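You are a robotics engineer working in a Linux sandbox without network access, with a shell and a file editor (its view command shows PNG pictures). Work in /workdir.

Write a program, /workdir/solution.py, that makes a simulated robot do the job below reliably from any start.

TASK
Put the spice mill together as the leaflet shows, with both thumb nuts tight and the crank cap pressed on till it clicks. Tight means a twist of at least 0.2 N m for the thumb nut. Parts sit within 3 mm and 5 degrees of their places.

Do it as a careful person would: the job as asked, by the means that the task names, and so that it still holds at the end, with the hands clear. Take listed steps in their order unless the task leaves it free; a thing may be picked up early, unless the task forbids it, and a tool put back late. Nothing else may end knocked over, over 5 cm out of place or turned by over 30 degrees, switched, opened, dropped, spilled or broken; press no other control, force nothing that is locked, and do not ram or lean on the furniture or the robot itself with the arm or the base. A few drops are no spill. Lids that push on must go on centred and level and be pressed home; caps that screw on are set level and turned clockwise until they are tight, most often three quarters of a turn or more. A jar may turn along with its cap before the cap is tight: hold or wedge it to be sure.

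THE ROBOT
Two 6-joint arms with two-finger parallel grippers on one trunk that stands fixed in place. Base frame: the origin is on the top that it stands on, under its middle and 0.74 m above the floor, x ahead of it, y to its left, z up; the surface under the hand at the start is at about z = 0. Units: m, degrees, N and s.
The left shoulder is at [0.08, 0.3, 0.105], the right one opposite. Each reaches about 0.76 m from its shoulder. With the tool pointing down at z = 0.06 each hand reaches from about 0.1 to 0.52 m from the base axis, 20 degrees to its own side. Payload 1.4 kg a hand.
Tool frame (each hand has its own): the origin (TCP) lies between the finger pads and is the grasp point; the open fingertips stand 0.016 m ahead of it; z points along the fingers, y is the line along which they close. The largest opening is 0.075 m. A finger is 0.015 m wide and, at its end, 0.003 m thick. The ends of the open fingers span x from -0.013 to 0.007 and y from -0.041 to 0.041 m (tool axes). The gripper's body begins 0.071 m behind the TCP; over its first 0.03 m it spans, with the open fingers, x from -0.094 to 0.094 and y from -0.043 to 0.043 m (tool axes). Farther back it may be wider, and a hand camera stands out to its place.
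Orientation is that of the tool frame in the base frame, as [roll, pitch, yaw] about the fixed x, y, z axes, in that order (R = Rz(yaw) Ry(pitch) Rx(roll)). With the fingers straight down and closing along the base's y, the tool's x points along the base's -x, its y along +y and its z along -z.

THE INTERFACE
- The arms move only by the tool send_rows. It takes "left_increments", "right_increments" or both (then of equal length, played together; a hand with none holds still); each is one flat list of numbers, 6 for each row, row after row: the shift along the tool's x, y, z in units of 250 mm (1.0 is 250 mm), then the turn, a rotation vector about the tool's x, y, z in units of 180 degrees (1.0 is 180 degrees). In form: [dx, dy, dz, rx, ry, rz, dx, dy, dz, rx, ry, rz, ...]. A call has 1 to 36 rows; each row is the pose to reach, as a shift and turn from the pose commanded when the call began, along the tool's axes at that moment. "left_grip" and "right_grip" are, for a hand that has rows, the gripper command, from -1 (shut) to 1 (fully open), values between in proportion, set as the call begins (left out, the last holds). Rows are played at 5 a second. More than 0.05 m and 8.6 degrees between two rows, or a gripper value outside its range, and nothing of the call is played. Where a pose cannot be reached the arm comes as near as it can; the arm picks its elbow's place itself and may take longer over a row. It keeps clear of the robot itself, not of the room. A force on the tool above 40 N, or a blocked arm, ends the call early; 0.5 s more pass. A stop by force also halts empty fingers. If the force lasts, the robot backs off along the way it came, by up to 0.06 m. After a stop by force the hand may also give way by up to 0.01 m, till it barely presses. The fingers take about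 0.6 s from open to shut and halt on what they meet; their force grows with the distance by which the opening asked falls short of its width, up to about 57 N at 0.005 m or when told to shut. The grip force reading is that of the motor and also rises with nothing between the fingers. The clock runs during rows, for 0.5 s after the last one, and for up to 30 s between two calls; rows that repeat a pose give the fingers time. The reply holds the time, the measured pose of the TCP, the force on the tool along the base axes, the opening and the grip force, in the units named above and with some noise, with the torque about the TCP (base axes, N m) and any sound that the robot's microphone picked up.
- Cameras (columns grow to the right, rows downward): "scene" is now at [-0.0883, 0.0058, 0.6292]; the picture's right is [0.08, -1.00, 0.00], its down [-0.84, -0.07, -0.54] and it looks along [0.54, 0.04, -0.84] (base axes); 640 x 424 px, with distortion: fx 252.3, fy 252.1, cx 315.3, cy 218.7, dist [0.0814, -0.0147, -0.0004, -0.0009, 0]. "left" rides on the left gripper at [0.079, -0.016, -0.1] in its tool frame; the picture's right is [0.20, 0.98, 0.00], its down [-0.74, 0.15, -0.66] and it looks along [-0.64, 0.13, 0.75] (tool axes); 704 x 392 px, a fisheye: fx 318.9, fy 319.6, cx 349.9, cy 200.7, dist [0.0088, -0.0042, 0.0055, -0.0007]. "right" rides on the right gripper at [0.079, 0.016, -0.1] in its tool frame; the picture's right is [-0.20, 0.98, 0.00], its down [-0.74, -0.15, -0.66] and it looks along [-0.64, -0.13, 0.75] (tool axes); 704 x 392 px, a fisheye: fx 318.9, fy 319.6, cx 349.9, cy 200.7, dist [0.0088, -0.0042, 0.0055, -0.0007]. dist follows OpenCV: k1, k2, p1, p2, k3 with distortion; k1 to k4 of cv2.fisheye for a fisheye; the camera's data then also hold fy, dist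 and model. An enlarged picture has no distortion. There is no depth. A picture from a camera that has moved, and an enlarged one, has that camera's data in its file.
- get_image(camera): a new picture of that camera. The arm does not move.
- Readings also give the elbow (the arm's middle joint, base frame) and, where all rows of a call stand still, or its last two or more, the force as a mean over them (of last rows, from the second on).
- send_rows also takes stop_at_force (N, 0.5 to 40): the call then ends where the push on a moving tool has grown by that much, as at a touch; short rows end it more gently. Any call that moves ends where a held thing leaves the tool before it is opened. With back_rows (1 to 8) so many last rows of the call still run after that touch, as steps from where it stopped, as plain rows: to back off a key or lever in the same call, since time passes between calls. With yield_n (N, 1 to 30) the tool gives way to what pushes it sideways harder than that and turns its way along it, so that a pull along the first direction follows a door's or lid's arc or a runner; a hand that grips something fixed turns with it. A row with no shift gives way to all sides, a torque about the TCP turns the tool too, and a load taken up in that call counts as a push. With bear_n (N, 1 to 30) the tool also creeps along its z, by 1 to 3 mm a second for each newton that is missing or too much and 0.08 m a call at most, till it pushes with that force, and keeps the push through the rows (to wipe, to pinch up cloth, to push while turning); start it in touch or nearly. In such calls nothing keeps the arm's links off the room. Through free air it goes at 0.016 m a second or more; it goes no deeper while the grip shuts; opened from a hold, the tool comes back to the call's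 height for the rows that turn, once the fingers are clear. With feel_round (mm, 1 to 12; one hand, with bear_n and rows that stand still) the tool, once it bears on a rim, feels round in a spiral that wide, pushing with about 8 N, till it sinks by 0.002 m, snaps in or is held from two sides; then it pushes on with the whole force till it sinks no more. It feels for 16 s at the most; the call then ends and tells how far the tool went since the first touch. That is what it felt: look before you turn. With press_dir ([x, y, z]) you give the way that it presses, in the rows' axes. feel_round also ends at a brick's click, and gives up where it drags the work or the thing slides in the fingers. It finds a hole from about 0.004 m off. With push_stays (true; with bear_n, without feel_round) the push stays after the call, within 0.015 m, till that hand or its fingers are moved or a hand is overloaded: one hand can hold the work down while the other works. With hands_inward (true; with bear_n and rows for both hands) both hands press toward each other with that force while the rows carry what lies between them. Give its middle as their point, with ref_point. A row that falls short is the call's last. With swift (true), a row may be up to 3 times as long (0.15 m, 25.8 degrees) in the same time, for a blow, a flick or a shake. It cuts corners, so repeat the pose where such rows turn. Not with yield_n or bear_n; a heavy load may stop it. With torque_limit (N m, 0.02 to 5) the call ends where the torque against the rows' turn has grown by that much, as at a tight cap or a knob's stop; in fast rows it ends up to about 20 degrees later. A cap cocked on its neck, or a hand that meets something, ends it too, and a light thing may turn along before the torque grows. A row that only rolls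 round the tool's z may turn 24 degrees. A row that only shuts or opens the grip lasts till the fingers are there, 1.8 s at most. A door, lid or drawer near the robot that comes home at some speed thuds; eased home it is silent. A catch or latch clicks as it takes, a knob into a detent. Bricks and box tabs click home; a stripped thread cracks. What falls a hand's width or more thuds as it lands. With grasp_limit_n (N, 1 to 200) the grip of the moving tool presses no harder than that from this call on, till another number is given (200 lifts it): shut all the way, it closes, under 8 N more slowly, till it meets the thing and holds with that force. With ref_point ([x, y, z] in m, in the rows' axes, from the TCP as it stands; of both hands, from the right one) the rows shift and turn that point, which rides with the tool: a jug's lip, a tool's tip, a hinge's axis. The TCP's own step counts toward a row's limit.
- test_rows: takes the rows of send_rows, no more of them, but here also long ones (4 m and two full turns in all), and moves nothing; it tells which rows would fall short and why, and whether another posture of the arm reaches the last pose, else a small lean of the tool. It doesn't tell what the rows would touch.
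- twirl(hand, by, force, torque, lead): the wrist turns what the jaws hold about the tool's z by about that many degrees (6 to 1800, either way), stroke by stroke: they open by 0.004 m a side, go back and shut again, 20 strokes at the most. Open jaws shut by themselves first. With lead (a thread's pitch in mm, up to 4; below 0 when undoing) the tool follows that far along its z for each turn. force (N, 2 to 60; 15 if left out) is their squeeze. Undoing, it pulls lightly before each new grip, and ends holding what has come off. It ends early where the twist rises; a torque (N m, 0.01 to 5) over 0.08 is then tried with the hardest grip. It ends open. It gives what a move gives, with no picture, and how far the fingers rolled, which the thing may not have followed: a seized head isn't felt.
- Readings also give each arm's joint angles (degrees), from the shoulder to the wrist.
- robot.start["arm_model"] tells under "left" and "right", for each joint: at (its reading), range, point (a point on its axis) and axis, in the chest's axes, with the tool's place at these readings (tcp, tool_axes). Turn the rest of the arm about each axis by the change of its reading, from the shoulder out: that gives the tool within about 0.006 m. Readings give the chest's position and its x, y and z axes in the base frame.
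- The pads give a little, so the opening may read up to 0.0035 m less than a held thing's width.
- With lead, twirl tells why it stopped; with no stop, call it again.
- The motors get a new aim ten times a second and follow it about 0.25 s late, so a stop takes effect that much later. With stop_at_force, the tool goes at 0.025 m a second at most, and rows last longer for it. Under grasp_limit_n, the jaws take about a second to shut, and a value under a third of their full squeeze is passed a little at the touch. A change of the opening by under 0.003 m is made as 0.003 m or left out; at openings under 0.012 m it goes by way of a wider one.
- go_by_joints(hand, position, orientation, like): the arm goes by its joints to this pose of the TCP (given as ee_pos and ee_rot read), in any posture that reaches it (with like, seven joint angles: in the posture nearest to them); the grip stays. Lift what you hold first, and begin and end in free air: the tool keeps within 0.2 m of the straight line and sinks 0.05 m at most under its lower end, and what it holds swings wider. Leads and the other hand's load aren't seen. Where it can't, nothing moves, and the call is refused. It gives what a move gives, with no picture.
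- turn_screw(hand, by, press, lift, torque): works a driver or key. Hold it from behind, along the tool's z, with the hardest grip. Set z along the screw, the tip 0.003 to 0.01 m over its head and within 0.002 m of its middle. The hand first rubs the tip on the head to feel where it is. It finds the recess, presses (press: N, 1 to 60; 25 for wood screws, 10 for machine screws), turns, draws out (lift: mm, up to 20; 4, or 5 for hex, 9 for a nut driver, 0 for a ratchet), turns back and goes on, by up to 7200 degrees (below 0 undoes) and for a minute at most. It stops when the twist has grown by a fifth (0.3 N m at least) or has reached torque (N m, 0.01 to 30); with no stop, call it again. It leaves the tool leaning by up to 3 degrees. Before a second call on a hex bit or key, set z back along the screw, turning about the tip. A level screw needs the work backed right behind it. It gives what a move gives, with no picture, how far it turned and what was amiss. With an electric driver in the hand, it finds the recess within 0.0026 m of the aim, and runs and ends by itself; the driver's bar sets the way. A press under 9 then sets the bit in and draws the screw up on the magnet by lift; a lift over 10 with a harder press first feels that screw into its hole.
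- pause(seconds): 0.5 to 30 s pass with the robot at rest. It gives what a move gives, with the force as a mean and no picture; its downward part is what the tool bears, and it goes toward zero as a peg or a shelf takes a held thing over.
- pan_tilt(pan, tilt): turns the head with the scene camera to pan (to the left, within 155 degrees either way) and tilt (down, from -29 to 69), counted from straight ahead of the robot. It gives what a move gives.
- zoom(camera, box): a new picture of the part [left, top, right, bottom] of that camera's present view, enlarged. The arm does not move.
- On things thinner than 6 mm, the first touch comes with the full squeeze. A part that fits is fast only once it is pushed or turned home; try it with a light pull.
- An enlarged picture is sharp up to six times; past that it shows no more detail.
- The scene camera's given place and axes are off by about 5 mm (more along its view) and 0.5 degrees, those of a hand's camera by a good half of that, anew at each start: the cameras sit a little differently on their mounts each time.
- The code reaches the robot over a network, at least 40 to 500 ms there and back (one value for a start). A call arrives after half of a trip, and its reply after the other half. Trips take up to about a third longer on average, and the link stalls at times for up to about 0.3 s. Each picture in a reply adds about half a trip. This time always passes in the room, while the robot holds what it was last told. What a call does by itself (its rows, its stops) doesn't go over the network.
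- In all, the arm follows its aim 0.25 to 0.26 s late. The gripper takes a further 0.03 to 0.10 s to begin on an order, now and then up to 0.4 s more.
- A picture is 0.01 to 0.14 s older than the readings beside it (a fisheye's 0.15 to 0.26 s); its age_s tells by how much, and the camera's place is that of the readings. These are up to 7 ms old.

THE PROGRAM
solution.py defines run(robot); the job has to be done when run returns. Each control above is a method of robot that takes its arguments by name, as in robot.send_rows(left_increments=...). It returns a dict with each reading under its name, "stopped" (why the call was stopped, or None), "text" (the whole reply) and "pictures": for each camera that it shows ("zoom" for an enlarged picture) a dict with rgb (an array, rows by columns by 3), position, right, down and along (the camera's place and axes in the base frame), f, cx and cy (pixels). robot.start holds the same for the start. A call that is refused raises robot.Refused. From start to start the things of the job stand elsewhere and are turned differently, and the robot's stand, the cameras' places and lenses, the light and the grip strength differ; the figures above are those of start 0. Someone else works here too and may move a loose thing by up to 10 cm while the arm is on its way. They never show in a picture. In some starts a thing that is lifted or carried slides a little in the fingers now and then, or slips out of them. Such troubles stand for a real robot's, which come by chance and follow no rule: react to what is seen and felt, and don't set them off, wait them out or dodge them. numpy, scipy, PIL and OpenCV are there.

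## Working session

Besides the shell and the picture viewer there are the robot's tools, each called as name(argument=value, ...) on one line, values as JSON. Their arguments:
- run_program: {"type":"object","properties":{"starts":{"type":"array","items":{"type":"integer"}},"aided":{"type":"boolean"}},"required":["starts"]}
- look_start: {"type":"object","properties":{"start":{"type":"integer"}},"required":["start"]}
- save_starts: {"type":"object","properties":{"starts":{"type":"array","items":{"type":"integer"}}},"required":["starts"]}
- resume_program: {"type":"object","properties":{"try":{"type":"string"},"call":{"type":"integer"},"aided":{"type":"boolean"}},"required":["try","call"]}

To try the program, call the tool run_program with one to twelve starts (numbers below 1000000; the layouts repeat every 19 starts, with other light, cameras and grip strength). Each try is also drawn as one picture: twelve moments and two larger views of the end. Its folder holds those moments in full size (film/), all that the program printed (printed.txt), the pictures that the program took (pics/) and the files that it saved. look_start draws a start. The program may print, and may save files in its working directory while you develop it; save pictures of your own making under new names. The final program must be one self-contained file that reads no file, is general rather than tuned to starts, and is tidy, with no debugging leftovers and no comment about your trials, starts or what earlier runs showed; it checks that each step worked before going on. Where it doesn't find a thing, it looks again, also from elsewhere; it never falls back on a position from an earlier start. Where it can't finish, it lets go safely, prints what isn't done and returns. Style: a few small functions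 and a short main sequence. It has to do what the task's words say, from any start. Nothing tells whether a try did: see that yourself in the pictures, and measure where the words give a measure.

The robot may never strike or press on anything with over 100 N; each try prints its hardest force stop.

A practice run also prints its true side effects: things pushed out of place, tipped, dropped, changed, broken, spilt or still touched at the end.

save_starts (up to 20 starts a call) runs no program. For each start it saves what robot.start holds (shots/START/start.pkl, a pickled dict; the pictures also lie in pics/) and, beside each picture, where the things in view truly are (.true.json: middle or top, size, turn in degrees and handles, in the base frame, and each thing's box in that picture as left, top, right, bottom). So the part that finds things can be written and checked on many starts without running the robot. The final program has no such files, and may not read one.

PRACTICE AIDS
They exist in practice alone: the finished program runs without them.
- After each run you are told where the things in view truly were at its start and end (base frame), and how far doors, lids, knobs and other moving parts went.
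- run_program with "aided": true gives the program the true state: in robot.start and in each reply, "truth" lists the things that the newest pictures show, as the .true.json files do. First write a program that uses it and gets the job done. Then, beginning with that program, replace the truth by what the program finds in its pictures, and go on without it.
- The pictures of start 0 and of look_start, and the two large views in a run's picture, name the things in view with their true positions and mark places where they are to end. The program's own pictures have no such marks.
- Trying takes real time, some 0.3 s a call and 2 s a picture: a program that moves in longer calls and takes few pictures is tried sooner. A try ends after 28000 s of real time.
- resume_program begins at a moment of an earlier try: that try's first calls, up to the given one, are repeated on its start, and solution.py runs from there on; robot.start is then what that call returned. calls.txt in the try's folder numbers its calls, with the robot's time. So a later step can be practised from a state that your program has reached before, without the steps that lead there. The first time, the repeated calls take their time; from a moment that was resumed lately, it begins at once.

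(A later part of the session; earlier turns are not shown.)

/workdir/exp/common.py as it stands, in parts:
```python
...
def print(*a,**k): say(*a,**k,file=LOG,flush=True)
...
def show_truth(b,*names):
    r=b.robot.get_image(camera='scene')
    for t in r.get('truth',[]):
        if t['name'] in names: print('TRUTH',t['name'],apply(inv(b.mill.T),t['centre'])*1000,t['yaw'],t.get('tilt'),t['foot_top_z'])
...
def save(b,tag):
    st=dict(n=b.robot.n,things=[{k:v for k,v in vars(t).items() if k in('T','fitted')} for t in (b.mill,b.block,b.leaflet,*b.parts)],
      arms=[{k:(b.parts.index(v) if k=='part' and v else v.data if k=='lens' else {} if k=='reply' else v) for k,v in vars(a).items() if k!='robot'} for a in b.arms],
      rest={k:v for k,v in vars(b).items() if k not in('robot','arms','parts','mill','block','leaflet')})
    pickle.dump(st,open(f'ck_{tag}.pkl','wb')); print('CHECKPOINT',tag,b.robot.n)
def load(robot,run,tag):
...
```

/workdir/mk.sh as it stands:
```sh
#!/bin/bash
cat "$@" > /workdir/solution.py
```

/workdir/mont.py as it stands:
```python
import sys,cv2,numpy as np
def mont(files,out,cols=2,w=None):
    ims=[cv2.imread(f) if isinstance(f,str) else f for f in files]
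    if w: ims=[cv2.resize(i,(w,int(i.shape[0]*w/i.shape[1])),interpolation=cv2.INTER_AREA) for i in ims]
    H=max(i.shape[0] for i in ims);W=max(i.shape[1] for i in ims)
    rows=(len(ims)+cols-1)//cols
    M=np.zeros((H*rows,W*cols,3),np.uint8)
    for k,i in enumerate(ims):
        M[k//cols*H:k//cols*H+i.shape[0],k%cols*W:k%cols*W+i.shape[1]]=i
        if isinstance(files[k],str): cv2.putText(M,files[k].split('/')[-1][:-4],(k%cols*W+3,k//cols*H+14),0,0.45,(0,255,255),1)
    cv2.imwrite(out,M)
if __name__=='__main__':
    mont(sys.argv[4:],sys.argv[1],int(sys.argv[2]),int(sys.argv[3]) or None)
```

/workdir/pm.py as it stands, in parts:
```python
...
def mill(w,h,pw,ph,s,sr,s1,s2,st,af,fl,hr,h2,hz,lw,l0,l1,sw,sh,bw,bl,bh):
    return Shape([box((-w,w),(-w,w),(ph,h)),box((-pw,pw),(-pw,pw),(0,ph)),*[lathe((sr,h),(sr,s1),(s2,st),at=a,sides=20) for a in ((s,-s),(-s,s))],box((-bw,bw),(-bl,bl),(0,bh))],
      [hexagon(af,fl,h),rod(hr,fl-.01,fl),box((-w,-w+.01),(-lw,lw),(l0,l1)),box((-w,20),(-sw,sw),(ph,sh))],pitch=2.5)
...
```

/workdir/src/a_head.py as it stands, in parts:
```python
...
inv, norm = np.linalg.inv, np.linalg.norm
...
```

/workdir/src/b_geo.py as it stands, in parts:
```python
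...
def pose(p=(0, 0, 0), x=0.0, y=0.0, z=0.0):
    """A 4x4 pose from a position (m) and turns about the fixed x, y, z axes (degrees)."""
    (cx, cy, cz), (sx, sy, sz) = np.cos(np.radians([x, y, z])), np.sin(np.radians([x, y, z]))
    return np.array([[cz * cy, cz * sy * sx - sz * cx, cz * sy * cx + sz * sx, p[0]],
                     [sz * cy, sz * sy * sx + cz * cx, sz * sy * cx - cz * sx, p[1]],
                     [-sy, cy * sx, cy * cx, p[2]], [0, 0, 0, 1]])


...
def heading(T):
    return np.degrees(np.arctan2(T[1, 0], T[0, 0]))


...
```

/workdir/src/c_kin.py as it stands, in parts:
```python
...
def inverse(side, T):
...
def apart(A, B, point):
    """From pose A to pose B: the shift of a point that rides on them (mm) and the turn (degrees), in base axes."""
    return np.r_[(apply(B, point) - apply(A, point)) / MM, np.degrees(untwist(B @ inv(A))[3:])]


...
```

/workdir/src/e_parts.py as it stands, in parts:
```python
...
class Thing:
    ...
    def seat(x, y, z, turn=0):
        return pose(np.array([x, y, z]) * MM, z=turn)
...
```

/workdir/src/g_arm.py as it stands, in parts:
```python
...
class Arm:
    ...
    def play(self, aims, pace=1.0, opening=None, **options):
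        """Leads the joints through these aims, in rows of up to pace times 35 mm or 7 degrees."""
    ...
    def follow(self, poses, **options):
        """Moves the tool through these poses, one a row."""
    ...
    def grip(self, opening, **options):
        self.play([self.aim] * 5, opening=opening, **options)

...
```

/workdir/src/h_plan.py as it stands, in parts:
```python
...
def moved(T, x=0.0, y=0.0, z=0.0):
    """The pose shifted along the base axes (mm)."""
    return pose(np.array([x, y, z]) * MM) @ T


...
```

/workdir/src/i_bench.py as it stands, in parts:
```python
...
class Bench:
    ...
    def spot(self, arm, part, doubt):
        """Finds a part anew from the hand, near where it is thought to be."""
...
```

resume_program(try="026_start3", call=359, aided=true)

```text
start 3: the program ran to its end; ended at 803 s after 79 calls; force stops 0; side effects: none; picture: runs/027_start3/film.png
truly, at the start (base frame, m): mill drawer middle [0.306, 0.155, 0.02], turned -95.0 degrees; ring burr middle [0.147, 0.193, 0.013], turned -107.0 degrees; burr spindle middle [0.334, 0.295, 0.063], turned -103.0 degrees; brass hopper middle [0.427, -0.169, 0.032], turned 39.0 degrees; mill crank middle [0.198, -0.121, 0.016], turned -44.0 degrees; thumb nut middle [0.211, 0.078, 0.009], turned 63.0 degrees; thumb nut middle [0.42, -0.364, 0.009], turned -179.0 degrees; crank cap middle [0.255, 0.261, 0.009], turned 131.0 degrees; spindle block middle [0.334, 0.295, 0.008], turned -103.0 degrees; leaflet middle [0.578, 0.182, 0.133], turned -97.0 degrees
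truly, at the end (base frame, m): mill drawer middle [0.29, -0.019, 0.029], turned -90.0 degrees; ring burr middle [0.325, -0.02, 0.073], turned -150.0 degrees; burr spindle middle [0.325, -0.02, 0.107], turned -152.0 degrees; brass hopper middle [0.325, -0.021, 0.106], turned 135.0 degrees; mill crank middle [0.198, -0.121, 0.016], turned -44.0 degrees; thumb nut middle [0.376, -0.071, 0.09], turned -105.0 degrees; thumb nut middle [0.42, -0.364, 0.009], turned -179.0 degrees; crank cap middle [0.255, 0.261, 0.009], turned 131.0 degrees; leaflet middle [0.578, 0.182, 0.133], turned -97.0 degrees; spindle block middle [0.332, 0.295, 0.008], turned -103.0 degrees
```

```bash
cd /workdir && R=$(ls -d runs/* | tail -1); echo $R; cat $R/log.txt | cut -c1-900; rm -f tmp/a.png; python3 mont.py tmp/a.png 4 360 $(ls $R/d*spot.jpg | sed -n '1p;3p;5p;8p')
```

```text
runs/027_start3
  sight 0.79 [-1.04  2.19 -1.18 -0.   -0.39 -0.51] #1
crept [ 0.43 -1.26 -0.38 -0.05 -0.04 -0.18]
  sight 0.79 [-1.05  2.17 -1.1   0.02 -0.44 -0.5 ] #2
crept [ 0.02 -0.01  0.   -0.   -0.01 -0.01]
[(-180, np.float64(-44.7)), (-165, np.float64(-29.1)), (-150, np.float64(-13.6)), (-135, np.float64(-0.1)), (-120, np.float64(2.7)), (-105, 4.7), (-90, 6.3), (-75, 7.5), (-60, 6.1), (-45, 3.6), (-30, 3.2), (-15, 5.0), (0, 8.9), (15, 7.4), (30, 1.5), (45, 0.2), (60, 1.3), (75, np.float64(2.2)), (90, np.float64(-0.3)), (105, np.float64(-6.0)), (120, np.float64(-21.4)), (135, np.float64(-36.8)), (150, np.float64(-52.3)), (165, np.float64(-60.2))]
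  hold thumb nut 24.9 0.74 [-0.02 -0.01  0.03 -0.02 -0.02 -0.06] #3
  sight 0.79 [-0.97  2.25 -1.21  0.01 -0.36 -0.51] #4
  align [ 0.18  0.1  -1.33  0.05  0.17  0.12]
  hold thumb nut 24.9 0.75 [ 0.09  0.05 -0.13 -0.02  0.13  0.01] #5
  sight 0.79 [-0.39  2.08 -1.03 -0.03 -0.42 -0.49] #6
  align [-0.53  1.53  0.22  0.72  0.11  0.83]
  hold thumb nut 24.9 0.75 [ 0.01 -0.01 -0.01  0.05 -0.05  0.01] #7
  sight 0.81 [-0.42  2.22 -1.45 -0.04 -0.37 -0.49] #8
  align [-0.67  1.15  0.42  0.44  0.08 -1.46]
  hold thumb nut 24.9 0.75 [ 0.   -0.01  0.   -0.06  0.02 -0.01] #9
  sight 0.81 [-0.71  2.2  -1.44 -0.02 -0.37 -0.52] #10
  align [-0.55  1.48  0.29  0.5   0.11 -0.49]
  hold thumb nut 24.9 0.74 [ 0.03  0.01 -0.04  0.08 -0.01 -0.02] #11
  sight 0.81 [-1.5   3.06 -1.65 -0.01 -0.3  -0.42] #12
  align [ 0.    0.63  0.34  0.24 -0.09 -0.91]
time: 653.4
left_ee_pos: [0.3133, 0.2798, 0.4342]
left_ee_rot: [179.9, 71.7, 175.7]
left_wrist_force: [-0.6, -1.1, 0.3]
left_mean force: [-0.12, -0.7, 0.06]
left_wrist_torque: [0.03, 0.07, 0.02]
left_grip_width: 0.0241
left_grasp_force: 0.0
left_joint angles: [4.9, -26.8, 0.0, 73.9, 61.2, 90.7, 0.2]
left_elbow: [-0.0393, 0.3081, 0.3411]
right_ee_pos: [0.3773, -0.0813, 0.1173]
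right_ee_rot: [179.0, 5.7, -123.9]
right_wrist_force: [1.3, 0.3, 0.3]
right_mean force: [0.86, 0.52, -0.07]
right_wrist_torque: [0.06, 0.07, 0.1]
right_grip_width: 0.0255
right_grasp_force: 17.7
right_joint angles: [35.6, 30.7, 0.0, 66.6, 77.7, 87.1, -20.5]
right_elbow: [0.1859, -0.2098, 0.3319]
right joints allow a turn about the tool's z of: [140.0, -100.0]
chest position: [0.0, -0.0001, 0.1051]
chest axes: [[1.0, 0.0, 0.0], [0.0, 1.0, 0.0], [0.0, 0.0, 1.0]]
head pan, tilt: [-0.1, 58.0]
   advance 7.4 [-0.43  0.27  6.42  0.01  0.12  0.02] [4.  3.9 0.9]
   advance 2.4 [-0.64  0.54  1.4   0.02  0.21  0.13] [3.9 2.3 1.4]
   advance 0.0 [-1.15  0.43 -0.51  0.03  0.22  0.03] [4.4 3.4 0.6]
-0.5094514178333731
  hold thumb nut 25.2 0.73 [ 0.    0.08  0.38  0.2  -0.34  0.03] #13
  sight 0.82 [-1.48  2.66 -1.67 -0.01 -0.18 -0.54] #14
[-0.34 -0.88  6.97  0.27 -0.04 -0.13]
TRUTH thumb nut [ 43.34 -50.3   92.  ] 13.0 0 [0.083, 0.101]
TRUTH thumb nut [  85.25 -343.61    9.  ] -179.0 0 [0.0, 0.018]
CHECKPOINT nut_on 395
time: 665.2
left_ee_pos: [0.3133, 0.28, 0.4344]
left_ee_rot: [179.8, 71.7, 175.6]
left_wrist_force: [0.8, -0.6, 0.5]
left_mean force: [-0.1, -0.44, -0.04]
left_wrist_torque: [-0.02, 0.07, 0.07]
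left_grip_width: 0.0241
left_grasp_force: 0.1
left_joint angles: [4.9, -26.8, 0.0, 73.9, 61.2, 90.7, 0.2]
left_elbow: [-0.0393, 0.3081, 0.3411]
right_ee_pos: [0.3733, -0.0772, 0.1048]
right_ee_rot: [-179.7, 6.0, 173.9]
right_wrist_force: [4.6, 4.2, 2.0]
right_mean force: [4.52, 4.08, 2.16]
right_wrist_torque: [0.07, -0.03, 0.05]
right_grip_width: 0.0252
right_grasp_force: 16.3
right_joint angles: [33.0, 28.9, 0.0, 72.0, 74.7, 94.0, 39.0]
right_elbow: [0.184, -0.219, 0.3359]
right joints allow a turn about the tool's z of: [80.0, -160.0]
chest position: [0.0, -0.0001, 0.1051]
chest axes: [[1.0, 0.0, 0.0], [0.0, 1.0, 0.0], [0.0, 0.0, 1.0]]
head pan, tilt: [-0.1, 58.0] [ -2.03   1.26   6.59   0.25   0.1  -59.76]
  spot thumb nut 0.78 [ 0.05 -1.93 -0.4   0.61  0.63 -0.  ] #15
0 nut [ 0.05 -1.93  6.57  0.61  0.63] hand [ 2.22 -1.09  6.65  0.23 -0.29]
    [0.0, -0.04, 0.06] 13.4 25.2 [-0.69 -2.07  1.21  0.93  1.37  0.98] [ -0.36   0.98   6.46   0.05   0.06 -56.98]
  spot thumb nut 0.75 [ 0.43 -2.   -0.24  0.64 -0.23  0.  ] #16
1 nut [ 0.43 -2.    6.73  0.64 -0.23] hand [ 1.43  0.26  8.58  0.15 -0.37]
    [0.07, -0.09, 0.09] 9.6 26.1 [-0.76 -1.55  0.78  1.39  1.1   1.04] [  0.16   0.83   7.98   0.41  -0.46 -56.87]
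  spot thumb nut 0.72 [ 0.38 -2.22 -0.5   0.56 -0.16  0.  ] #17
2 nut [ 0.38 -2.22  6.47  0.56 -0.16] hand [-0.83 -2.07  7.56  0.08  0.35]
    [0.13, -0.07, 0.06] 9.7 26.1 [-0.6  -1.95  1.15  0.93  1.61  1.17] [ -0.68   0.85   7.06   0.19   0.24 -56.85]
  spot thumb nut 0.76 [ 0.21 -2.1  -1.09  0.55  0.46  0.  ] #18
3 nut [ 0.21 -2.1   5.88  0.55  0.46] hand [ 1.02 -1.78  7.36  0.15  0.06]
    [0.07, -0.05, 0.06] 12.1 25.2 [-0.77 -1.64  0.76  1.08  1.34  1.02] [ -1.19   0.92   7.3    0.23  -0.08 -56.87]
  spot thumb nut 0.69 [-0.08 -2.08 -1.15  0.48  0.71 -0.  ] #19
4 nut [-0.08 -2.08  5.81  0.48  0.71] hand [ 0.7  -1.89  7.17  0.01  0.19]
    [0.14, 0.0, 0.06] 14.4 25.499999999999996 [-0.71 -2.26  1.6   0.29  1.42  1.15] [ -0.73   0.96   6.92  -0.14   0.2  -56.79]
  spot thumb nut 0.73 [ 0.28 -2.07 -1.47  0.65  0.07  0.  ] #20
5 nut [ 0.28 -2.07  5.49  0.65  0.07] hand [ 1.39 -1.29  7.75  0.16 -0.16]
    [0.02, 0.07, 0.07] 12.6 26.1 [-0.64 -1.63  0.75  1.11  1.43  0.96] [ -0.14   0.97   7.34   0.47  -0.08 -57.04]
  spot thumb nut 0.70 [ 0.37 -2.4  -1.49  0.58 -0.06 -0.  ] #21
6 nut [ 0.37 -2.4   5.47  0.58 -0.06] hand [ 0.9  -0.53  8.    0.14 -0.27]
    [-0.02, 0.0, 0.12] 12.8 25.2 [-0.75 -1.58  0.8   0.96  1.36  1.05] [ -0.85   1.06   7.93   0.37  -0.13 -56.86]
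  spot thumb nut 0.70 [ 0.23 -2.32 -1.85  0.55 -0.18 -0.  ] #22
7 nut [ 0.23 -2.32  5.11  0.55 -0.18] hand [ 2.39 -2.66  8.5   0.18 -0.3 ]
    [0.12, -0.04, 0.05] 14.0 25.499999999999996 [-0.64 -1.82  1.1   0.59  1.77  1.43] [ -1.62   1.     7.75   0.23   0.37 -56.53]
TRUTH thumb nut [ 43.34 -50.3   90.  ] -105.0 0 [0.081, 0.099]
TRUTH thumb nut [  85.25 -343.61    9.  ] -179.0 0 [0.0, 0.018]
CHECKPOINT nut_run 438
```

View /workdir/tmp/a.png

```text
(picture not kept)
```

```bash
cd /workdir && cat > exp/e11.py <<'E'
def run(robot):
    b=load(robot,'027','nut_run'); a=b.arms[1]; part=b.parts[4]; seat=b.mill.T@part.seat; seat=seat@pose(z=heading(inv(seat)@a.T@a.hold)+57)
    def st(tag):
        r=b.robot.last; print(tag,'tq',r['right_wrist_torque'],'F',r['right_grasp_force'],a.opening,'lag',a.aim-a.q,apart(seat,a.T@a.hold,(0,0,0)),r['stopped'])
    z=4.5
    for k in range(22):
        a.grip(36); a.follow([moved(seat,z=z+.5)@pose(z=t)@inv(a.hold) for t in range(-60,46,6)])
        if k%4==0:
            part.T=moved(seat,z=z); b.spot(a,part,(1.5,1.5,1.5,1,1,.1)); print(k,'nut',apart(seat,part.T,(0,0,0))[:5])
        a.grip(0); ok=a.follow([moved(seat,z=z-1)@pose(z=-t)@inv(a.hold) for t in range(-45,61,6)],torque_limit=.2); st(k); z=max(.5,z-.28)
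        if not ok: break
    print(b.robot.last['text'].split('\n')[:3],b.robot.last['text'].split('\n')[-3:]); show_truth(b,'thumb nut'); save(b,'nut_down')
    a.grip(36); a.follow([moved(seat,z=1)@pose(z=t)@inv(a.hold) for t in np.linspace(heading(inv(seat)@a.T@a.hold),0,12)]); st('open')
    a.grip(0,grasp_limit_n=200); st('shut'); 
    for k in range(14):
        T=a.T; a.play([inverse(a.side,a.T@a.hold@pose(z=-2-k)@inv(a.hold))+a.lag.mean(0)]*4); st(k); show_truth(b,'thumb nut') if k%2 else 0
    a.grip(36); show_truth(b,'thumb nut')
E
./mk.sh src/[a-i]_*.py exp/common.py exp/e11.py
```

```text
(no output)
```

resume_program(try="027_start3", call=438, aided=true)

```text
start 3: the program ran to its end; ended at 1208 s after 121 calls; force stops 0; side effects: none; picture: runs/028_start3/film.png
truly, at the start (base frame, m): mill drawer middle [0.306, 0.155, 0.02], turned -95.0 degrees; ring burr middle [0.147, 0.193, 0.013], turned -107.0 degrees; burr spindle middle [0.334, 0.295, 0.063], turned -103.0 degrees; brass hopper middle [0.427, -0.169, 0.032], turned 39.0 degrees; mill crank middle [0.198, -0.121, 0.016], turned -44.0 degrees; thumb nut middle [0.211, 0.078, 0.009], turned 63.0 degrees; thumb nut middle [0.42, -0.364, 0.009], turned -179.0 degrees; crank cap middle [0.255, 0.261, 0.009], turned 131.0 degrees; spindle block middle [0.334, 0.295, 0.008], turned -103.0 degrees; leaflet middle [0.578, 0.182, 0.133], turned -97.0 degrees
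truly, at the end (base frame, m): mill drawer middle [0.29, -0.019, 0.029], turned -90.0 degrees; ring burr middle [0.325, -0.02, 0.073], turned -150.0 degrees; burr spindle middle [0.324, -0.02, 0.107], turned -152.0 degrees; brass hopper middle [0.324, -0.02, 0.106], turned 135.0 degrees; mill crank middle [0.198, -0.121, 0.016], turned -44.0 degrees; thumb nut middle [0.376, -0.071, 0.086], turned -25.0 degrees; thumb nut middle [0.42, -0.364, 0.009], turned -179.0 degrees; crank cap middle [0.255, 0.261, 0.009], turned 131.0 degrees; leaflet middle [0.578, 0.182, 0.133], turned -97.0 degrees; spindle block middle [0.332, 0.295, 0.008], turned -103.0 degrees
```

```bash
cd /workdir && R=$(ls -d runs/* | tail -1); echo $R; grep -v "343.61\|spot" $R/log.txt | cut -c1-400
```

```text
runs/028_start3
0 nut [-0.11 -2.32  4.6   0.5   0.65]
0 tq [-0.06, 0.03, 0.07] F 13.4 26.1 lag [-0.64 -1.86  0.96  0.63  1.81  1.27] [ -1.87   1.09   5.43   0.18   0.47 -56.69] None
1 tq [0.09, -0.01, 0.06] F 14.3 25.8 lag [-0.69 -1.56  0.64  1.05  1.49  0.94] [ -0.99   1.08   5.62   0.42   0.01 -57.  ] None
2 tq [-0.09, 0.03, 0.08] F 15.1 25.2 lag [-0.71 -1.58  0.9   1.14  1.27  1.14] [  0.66   1.3    6.3    0.6   -0.37 -56.81] None
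3 tq [0.02, -0.04, 0.05] F 15.1 25.499999999999996 lag [-0.66 -1.71  0.98  0.95  1.44  1.08] [  0.05   1.19   5.54   0.46  -0.09 -56.9 ] None
4 nut [ 0.11 -2.18  3.83  0.52  0.07]
4 tq [0.14, -0.03, 0.09] F 13.0 26.1 lag [-0.76 -1.81  0.83  0.94  1.51  1.05] [ -1.82   1.12   3.95   0.09   0.2  -56.82] None
5 tq [0.0, -0.08, 0.05] F 14.7 25.2 lag [-0.78 -1.44  0.39  1.28  1.4   0.85] [ -1.81   0.94   4.21   0.33  -0.03 -57.01] None
6 tq [0.04, 0.01, 0.08] F 13.5 25.2 lag [-0.73 -1.96  1.09  0.83  1.36  0.89] [ -0.88   0.98   3.56   0.05   0.06 -57.04] None
7 tq [0.04, 0.01, 0.06] F 14.9 25.8 lag [-0.77 -1.29  0.15  1.68  1.4   1.27] [ -1.34   0.89   3.55   0.5   -0.19 -56.6 ] None
8 nut [-0.14 -2.56  2.66  0.53 -0.23]
8 tq [0.05, -0.04, 0.08] F 13.3 26.1 lag [-0.58 -1.87  0.88  1.04  1.74  1.14] [ -1.14   0.87   2.75   0.23   0.38 -56.89] None
9 tq [0.16, -0.07, 0.09] F 11.9 25.2 lag [-0.84 -1.74  0.79  0.77  1.54  0.96] [ -3.3    0.98   2.9   -0.09   0.34 -56.83] None
10 tq [0.1, -0.03, 0.09] F 10.2 25.8 lag [-0.55 -1.93  1.26  1.18  1.47  1.39] [  1.25   0.99   3.34   0.45  -0.1  -56.7 ] None
11 tq [0.1, -0.01, 0.08] F 11.6 26.1 lag [-0.58 -1.87  1.2   0.93  1.64  1.34] [ -0.36   0.88   3.28   0.32   0.18 -56.7 ] None
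12 nut [-0.29 -2.76  1.54  0.53 -0.43]
12 tq [-0.02, 0.0, 0.06] F 11.7 25.2 lag [-0.59 -1.56  0.68  1.52  1.46  1.06] [  0.38   0.9    2.67   0.6   -0.14 -56.99] None
13 tq [0.06, -0.06, 0.24] F 10.2 25.499999999999996 lag [-0.6  -1.92  1.11  1.71  1.15  1.96] [  3.12   0.9    1.83   0.58  -0.63 -56.12] None
14 tq [0.05, -0.05, 0.15] F 9.4 25.2 lag [-0.57 -1.59  0.82  1.68  1.33  1.59] [  1.79   0.83   2.52   0.73  -0.43 -56.49] None
15 tq [0.09, -0.01, 0.08] F 13.2 24.9 lag [-0.54 -1.91  1.3   1.37  1.14  1.21] [  2.8    0.75   2.41   0.55  -0.51 -56.92] None
16 nut [-0.03 -2.74  1.48  0.55 -0.42]
16 tq [0.1, -0.01, 0.08] F 12.6 25.2 lag [-0.6  -1.68  1.04  1.57  1.01  1.17] [  2.67   0.65   2.75   0.64  -0.7  -56.92] None
17 tq [0.03, -0.04, 0.11] F 12.6 25.2 lag [-0.46 -1.79  1.27  1.32  1.35  1.2 ] [  2.47   0.7    3.11   0.69  -0.33 -56.99] None
18 tq [0.01, -0.05, 0.07] F 13.7 25.2 lag [-0.55 -1.88  1.36  1.2   1.19  1.21] [  2.26   0.65   2.89   0.5   -0.42 -56.92] None
19 tq [0.07, 0.0, 0.04] F 13.7 25.2 lag [-0.64 -1.91  1.23  1.32  1.12  1.31] [  1.95   0.83   2.08   0.41  -0.47 -56.73] None
20 nut [-0.34 -2.66  1.19  0.43 -0.07]
20 tq [0.1, -0.01, 0.06] F 14.9 25.2 lag [-0.62 -1.84  1.16  1.45  1.13  1.14] [  2.29   1.05   2.21   0.55  -0.51 -56.92] None
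21 tq [0.1, -0.04, 0.1] F 10.8 25.499999999999996 lag [-0.56 -1.86  1.11  1.41  1.34  1.29] [  1.82   0.98   1.98   0.55  -0.28 -56.8 ] None
['time: 1168.2', 'left_ee_pos: [0.3145, 0.279, 0.4381]', 'left_ee_rot: [178.9, 72.7, 174.1]'] ['chest position: [0.0, -0.0001, 0.1051]', 'chest axes: [[1.0, 0.0, 0.0], [0.0, 1.0, 0.0], [0.0, 0.0, 1.0]]', 'head pan, tilt: [-0.1, 58.0]']
TRUTH thumb nut [ 43.34 -50.3   86.  ] -9.0 0 [0.077, 0.095]
CHECKPOINT nut_down 533
open tq [-0.02, -0.11, -0.05] F 0.1 36.5 lag [ 0.63  0.48 -0.99  1.31 -0.85 -0.75] [-2.57 -0.38  3.04  0.28  0.05  0.23] None
shut tq [0.01, 0.01, -0.07] F 52.1 25.2 lag [ 0.6   0.47 -0.98  1.33 -0.84 -0.68] [-2.54 -0.13  3.04  0.3   0.03  0.33] None
0 tq [0.02, 0.1, 0.14] F 52.0 25.2 lag [-0.04 -0.34 -0.2   0.07  0.24  1.92] [-1.94  0.06  3.26  0.34 -0.16  0.25] None
1 tq [0.01, 0.08, 0.25] F 51.7 25.2 lag [-0.03 -0.5  -0.   -0.28  0.5   2.79] [-1.95  0.04  3.34  0.34 -0.04  0.06] None
TRUTH thumb nut [ 43.34 -50.3   86.  ] -9.0 0 [0.077, 0.095]
2 tq [0.15, 0.15, 0.34] F 51.4 25.2 lag [-0.1  -0.38 -0.19 -0.09  0.41  3.21] [-1.79  0.01  3.34  0.3  -0.11 -0.65] None
3 tq [0.17, 0.12, 0.38] F 52.5 25.2 lag [-0.2  -0.46 -0.1  -0.21  0.45  3.61] [-2.01  0.29  3.23  0.2  -0.11 -1.86] None
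TRUTH thumb nut [ 43.34 -50.3   86.  ] -11.0 0 [0.077, 0.095]
4 tq [0.14, 0.13, 0.46] F 52.0 25.2 lag [-0.19 -0.35 -0.21 -0.09  0.53  3.71] [-2.28  0.61  3.33  0.2  -0.15 -3.98] None
5 tq [0.2, 0.21, 0.5] F 52.2 25.2 lag [-0.19 -0.45 -0.09 -0.19  0.5   4.25] [-2.28  0.49  3.32  0.07 -0.2  -6.56] None
TRUTH thumb nut [ 43.34 -50.3   86.  ] -16.0 0 [0.077, 0.095]
6 tq [0.13, 0.21, 0.58] F 52.5 25.2 lag [-0.19 -0.4  -0.17 -0.06  0.59  4.6 ] [-2.18  0.44  3.32  0.03 -0.29 -9.79] None
7 tq [0.1, 0.23, 0.55] F 52.0 25.499999999999996 lag [-0.31 -0.58  0.04 -0.04  0.37  4.08] [ -1.8    1.19   3.03  -0.12  -0.48 -14.44] None
TRUTH thumb nut [ 43.34 -50.3   86.  ] -19.0 0 [0.077, 0.095]
8 tq [0.12, 0.17, 0.33] F 52.3 25.499999999999996 lag [-0.2  -0.46 -0.06  0.23  0.42  3.39] [ -0.91   2.23   3.09   0.02  -0.77 -20.88] None
9 tq [0.17, 0.17, 0.14] F 52.3 24.9 lag [-0.16 -0.53  0.06  0.25  0.19  1.84] [  0.25   3.69   3.18   0.23  -1.07 -29.92] None
TRUTH thumb nut [ 43.34 -50.3   86.  ] -20.0 0 [0.077, 0.095]
10 tq [0.15, 0.14, 0.41] F 51.6 24.400000000000002 lag [-0.08 -0.77  0.42  0.1   0.11  3.62] [  2.67   3.52   3.25   0.18  -1.5  -38.29] None
11 tq [0.33, 0.08, 0.73] F 51.5 24.6 lag [-0.23 -0.8   0.4   0.08  0.29  5.36] [  3.72   3.24   3.08  -0.02  -1.85 -45.77] None
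TRUTH thumb nut [ 43.34 -50.3   86.  ] -24.0 0 [0.077, 0.095]
12 tq [0.41, 0.07, 0.52] F 51.5 25.499999999999996 lag [-0.13 -0.78  0.37 -0.19  0.38  4.36] [  3.31   2.6    2.96  -0.28  -1.87 -55.32] None
13 tq [0.31, 0.02, 0.24] F 51.5 25.2 lag [-0.   -0.88  0.54 -0.33  0.19  2.79] [  3.48   1.98   2.87  -0.53  -1.94 -67.58] None
TRUTH thumb nut [ 43.34 -50.3   86.  ] -25.0 0 [0.077, 0.095]
TRUTH thumb nut [ 43.34 -50.3   86.  ] -25.0 0 [0.077, 0.095]
```

```bash
cd /workdir && ls && wc -l src/*.py exp/*.py && cat src/a_head.py src/b_geo.py src/c_kin.py src/d_shape.py
```

```text
bund.py
bundle.py
calib_an.py
dev.py
dims.json
dims2.json
exp
fing.py
kin0.py
kin1.py
mk.sh
models0.py
mont.py
old
pics
plot.py
pm.py
runs
shots
solution.py
src
start0
tmp
tools.py
   20 src/a_head.py
   37 src/b_geo.py
   40 src/c_kin.py
    2 src/consts_v.py
   87 src/core0.py
   95 src/d_shape.py
   88 src/e_parts.py
  126 src/f_view.py
  163 src/g_arm.py
   45 src/geo.py
   86 src/h_plan.py
  145 src/i_bench.py
   58 src/shape.py
  107 src/view.py
   38 exp/calib.py
   41 exp/close.py
  114 exp/common.py
   39 exp/e1.py
   15 exp/e10.py
   17 exp/e11.py
   24 exp/e2.py
   15 exp/e3.py
   22 exp/e4.py
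   16 exp/e5.py
   15 exp/e6.py
   24 exp/e7.py
   13 exp/e8.py
   11 exp/e9.py
   26 exp/fric.py
   19 exp/fric2.py
   23 exp/survey.py
 1571 total
import dataclasses
import functools
import itertools
import math

import cv2
import numpy as np
from scipy.optimize import least_squares
from scipy.spatial import ConvexHull
from scipy.spatial.transform import Rotation

MM = 0.001
ALL_ROUND = tuple(range(0, 360, 15))
inv, norm = np.linalg.inv, np.linalg.norm


class Trouble(Exception):
    """A step that did not work out."""


# ---------------------------------------------------------------- poses

def pose(p=(0, 0, 0), x=0.0, y=0.0, z=0.0):
    """A 4x4 pose from a position (m) and turns about the fixed x, y, z axes (degrees)."""
    (cx, cy, cz), (sx, sy, sz) = np.cos(np.radians([x, y, z])), np.sin(np.radians([x, y, z]))
    return np.array([[cz * cy, cz * sy * sx - sz * cx, cz * sy * cx + sz * sx, p[0]],
                     [sz * cy, sz * sy * sx + cz * cx, sz * sy * cx - cz * sx, p[1]],
                     [-sy, cy * sx, cy * cx, p[2]], [0, 0, 0, 1]])


def twist(v):
    """A pose from a shift and a rotation vector."""
    T = pose(v[:3])
    T[:3, :3] = cv2.Rodrigues(np.array(v[3:], float))[0]
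    return T


def untwist(T):
    return np.r_[T[:3, 3], Rotation.from_matrix(T[:3, :3]).as_rotvec()]


def apply(T, points):
    return np.asarray(points) @ T[:3, :3].T + T[:3, 3]


def heading(T):
    return np.degrees(np.arctan2(T[1, 0], T[0, 0]))


def lean(T):
    return np.degrees(np.arccos(np.clip(T[2, 2], -1, 1)))


def unit(v):
    return v / np.maximum(norm(v, axis=-1, keepdims=True), 1e-12)


# ---------------------------------------------------------------- arm kinematics (side: 1 left, -1 right)

WRIST_TO_TOOL = pose((-0.044, 0, -0.1663), y=180)
LOW, HIGH = np.array([-148, -88, 2, -88, 2, -118]), np.array([173, 118, 175, 88, 178, 118])


def forward(side, q):
    return (pose((0.06, 0.3 * side, 0.105), z=-side * q[0]) @ pose((0.02, 0, 0), y=q[1]) @ pose((0, 0, 0.264), y=q[2] - 90)
            @ pose((0.245, 0, 0.06), y=q[3] - 90) @ pose((0, 0, -0.074), x=side * (q[4] - 90)) @ pose(z=side * q[5])
            @ WRIST_TO_TOOL)


def inverse(side, T):
    wrist = T @ inv(WRIST_TO_TOOL)
    x, y, z = wrist[:3, 3] - (0.06, 0.3 * side, 0.105)
    swing = np.arctan2(y, x)
    R = pose(z=-np.degrees(swing)) @ wrist
    pitch, tip, roll = np.arctan2(R[0, 2], R[2, 2]), np.arcsin(-R[1, 2]), np.arctan2(R[1, 0], R[1, 1])
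    r, z = np.hypot(x, y) - 0.02 + 0.074 * np.sin(pitch), z + 0.074 * np.cos(pitch)
    d, upper, fore = np.hypot(r, z), 0.264, np.hypot(0.245, 0.06)
    shoulder = np.arctan2(r, z) - np.arccos(np.clip((upper ** 2 + d ** 2 - fore ** 2) / (2 * upper * d), -1, 1))
    elbow = np.arccos(np.clip((d ** 2 - upper ** 2 - fore ** 2) / (2 * upper * fore), -1, 1)) + np.arctan2(0.06, 0.245)
    q = np.degrees([-side * swing, shoulder, elbow, np.pi + pitch - shoulder - elbow, np.pi / 2 + side * tip, side * roll])
    return q if d < upper + fore else q + 1000


def apart(A, B, point):
    """From pose A to pose B: the shift of a point that rides on them (mm) and the turn (degrees), in base axes."""
    return np.r_[(apply(B, point) - apply(A, point)) / MM, np.degrees(untwist(B @ inv(A))[3:])]


def jacobian(side, q, point):
    return np.array([apart(forward(side, q), forward(side, q + 0.01 * d), point) for d in np.eye(6)]).T / 0.01


def hand_down(p, yaw=0.0, tilt=0.0):
    """A tool pose with the fingers pointing down, tilted towards the heading yaw."""
    return pose(p, z=yaw) @ pose(y=180 - tilt)


# ---------------------------------------------------------------- shapes (sizes in mm)

def box(xs, ys, zs):
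    return np.array([(x, y, z) for x in xs for y in ys for z in zs]) * MM


def bevelled(xs, ys, zs, bevel):
    return np.vstack([box(*(np.array([xs, ys, zs]) + np.outer(1 - axis, (bevel, -bevel)))) for axis in np.eye(3)])


def lathe(*profile, at=(0, 0), sides=36):
    """Corners of a body of revolution (or a prism with few sides) from (radius, height) pairs."""
    a = np.arange(sides) * 2 * np.pi / sides
    return np.vstack([np.c_[at[0] + r * np.cos(a), at[1] + r * np.sin(a), z + 0 * a] for r, z in profile]) * MM


def rod(radius, low, high, at=(0, 0)):
    return lathe((radius, low), (radius, high), at=at)


def hexagon(flats, low, high):
    return lathe((flats / 3 ** 0.5, low), (flats / 3 ** 0.5, high), sides=6)


def span(planes, points, rays, grow):
    """Where along the rays they enter and leave a convex body, grown by a margin."""
    slope = rays @ planes[:, :3].T
    t = (grow - planes[:, 3] - points @ planes[:, :3].T) / np.where(abs(slope) < 1e-12, 1e-12, slope)
    return np.where(slope < 0, t, -np.inf).max(1), np.where(slope < 0, np.inf, t).min(1)


def skin(corners, pitch):
    """Points all over a convex body, about a pitch (mm) apart."""
    points = []
    for a, b, c in corners[ConvexHull(corners).simplices]:
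        n = int(max(norm(b - a), norm(c - a), norm(c - b)) / MM / pitch) + 1
        points += [a + (b - a) * i / n + (c - a) * j / n for i in range(n + 1) for j in range(n + 1 - i)]
    points = np.array(points)[np.argsort(-norm(points - corners.mean(0), axis=1))]
    return points[np.unique((points / MM / pitch).round(), axis=0, return_index=True)[1]]


class Shape:
    """Convex bodies with convex holes, and sample points along all their edges."""

    def __init__(self, bodies, holes=(), pitch=1.5, creases=True):
        self.pieces, self.corners = bodies, np.vstack(bodies)
        self.middle = (self.corners.min(0) + self.corners.max(0)) / 2
        self.radius = norm(self.corners - self.middle, axis=1).max()
        self.bodies, self.holes, edges = [], [], []
        for k, corners in enumerate([*bodies, *holes]):
            hull, solid = ConvexHull(corners), k < len(bodies)
            (self.bodies if solid else self.holes).append(np.unique(hull.equations.round(7), axis=0))
            for face, slot in zip(*np.nonzero(hull.neighbors > np.arange(hull.nsimplex)[:, None])):
                n1, n2 = hull.equations[[face, hull.neighbors[face, slot]], :3]
                a, b = corners[np.delete(hull.simplices[face], slot)]
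                sharp, count = creases and n1 @ n2 < 0.6, max(1, round(norm(b - a) / MM / pitch))
                if sharp or (solid and n1 @ n2 < 0.99999):
                    edges += [np.r_[a + (b - a) * (i + 0.5) / count, unit(b - a), n1, n2, sharp] for i in range(count)]
        self.edges = np.array(edges)

    def cloud(self):
        return np.vstack([skin(corners, 9) for corners in self.pieces])

    def hides(self, points, eye):
        """Which of the points (in the shape's frame) the shape hides from the eye."""
        rays, start, hidden = eye - points, np.zeros(len(points)), np.zeros(len(points), bool)
        for planes in self.holes:
            enter, leave = span(planes, points, rays, 0.2 * MM)
            start = np.where((enter < 0) & (leave > start), leave, start)
        for planes in self.bodies:
            enter, leave = span(planes, points, rays, -0.1 * MM)
            hidden |= np.maximum(enter, start) < np.minimum(leave, 1)
        return hidden

    def outline(self, T, eye, others=()):
        """Points and directions (in the shape's frame) of the edges that the eye sees."""
        e, own_eye = self.edges, apply(inv(T), eye)
        rays = own_eye - e[:, :3]
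        e = e[(e[:, 12] > 0) | ((rays * e[:, 6:9]).sum(1) * (rays * e[:, 9:12]).sum(1) < 0)]
        e = e[~self.hides(e[:, :3], own_eye)]
        for shape, S in others:
            e = e[~shape.hides(apply(inv(S) @ T, e[:, :3]), apply(inv(S), eye))]
        return e[:, :3], e[:, 3:6]


@functools.cache
def fingers(opening):
    """Both fingers in the tool frame, from cuts given as z, back, front, thickness and the pad's set-back."""
    cuts = [(15.5, -5.6, 6.5, 2.8, 0), (-11.1, -28.9, 6.7, 7.4, 0.7), (-30, -44.9, 7.6, 14.2, 2.5), (-58, -75, 12, 25, 2.5)]
    rings = [np.array([(back, set_back, z), (front, 0, z), (front, thick, z)]) + (0, opening / 2, 0)
             for z, back, front, thick, set_back in cuts]
    return Shape([np.vstack(pair) * (MM, side * MM, MM) for side in (1, -1) for pair in zip(rings, rings[1:])], creases=False)
```

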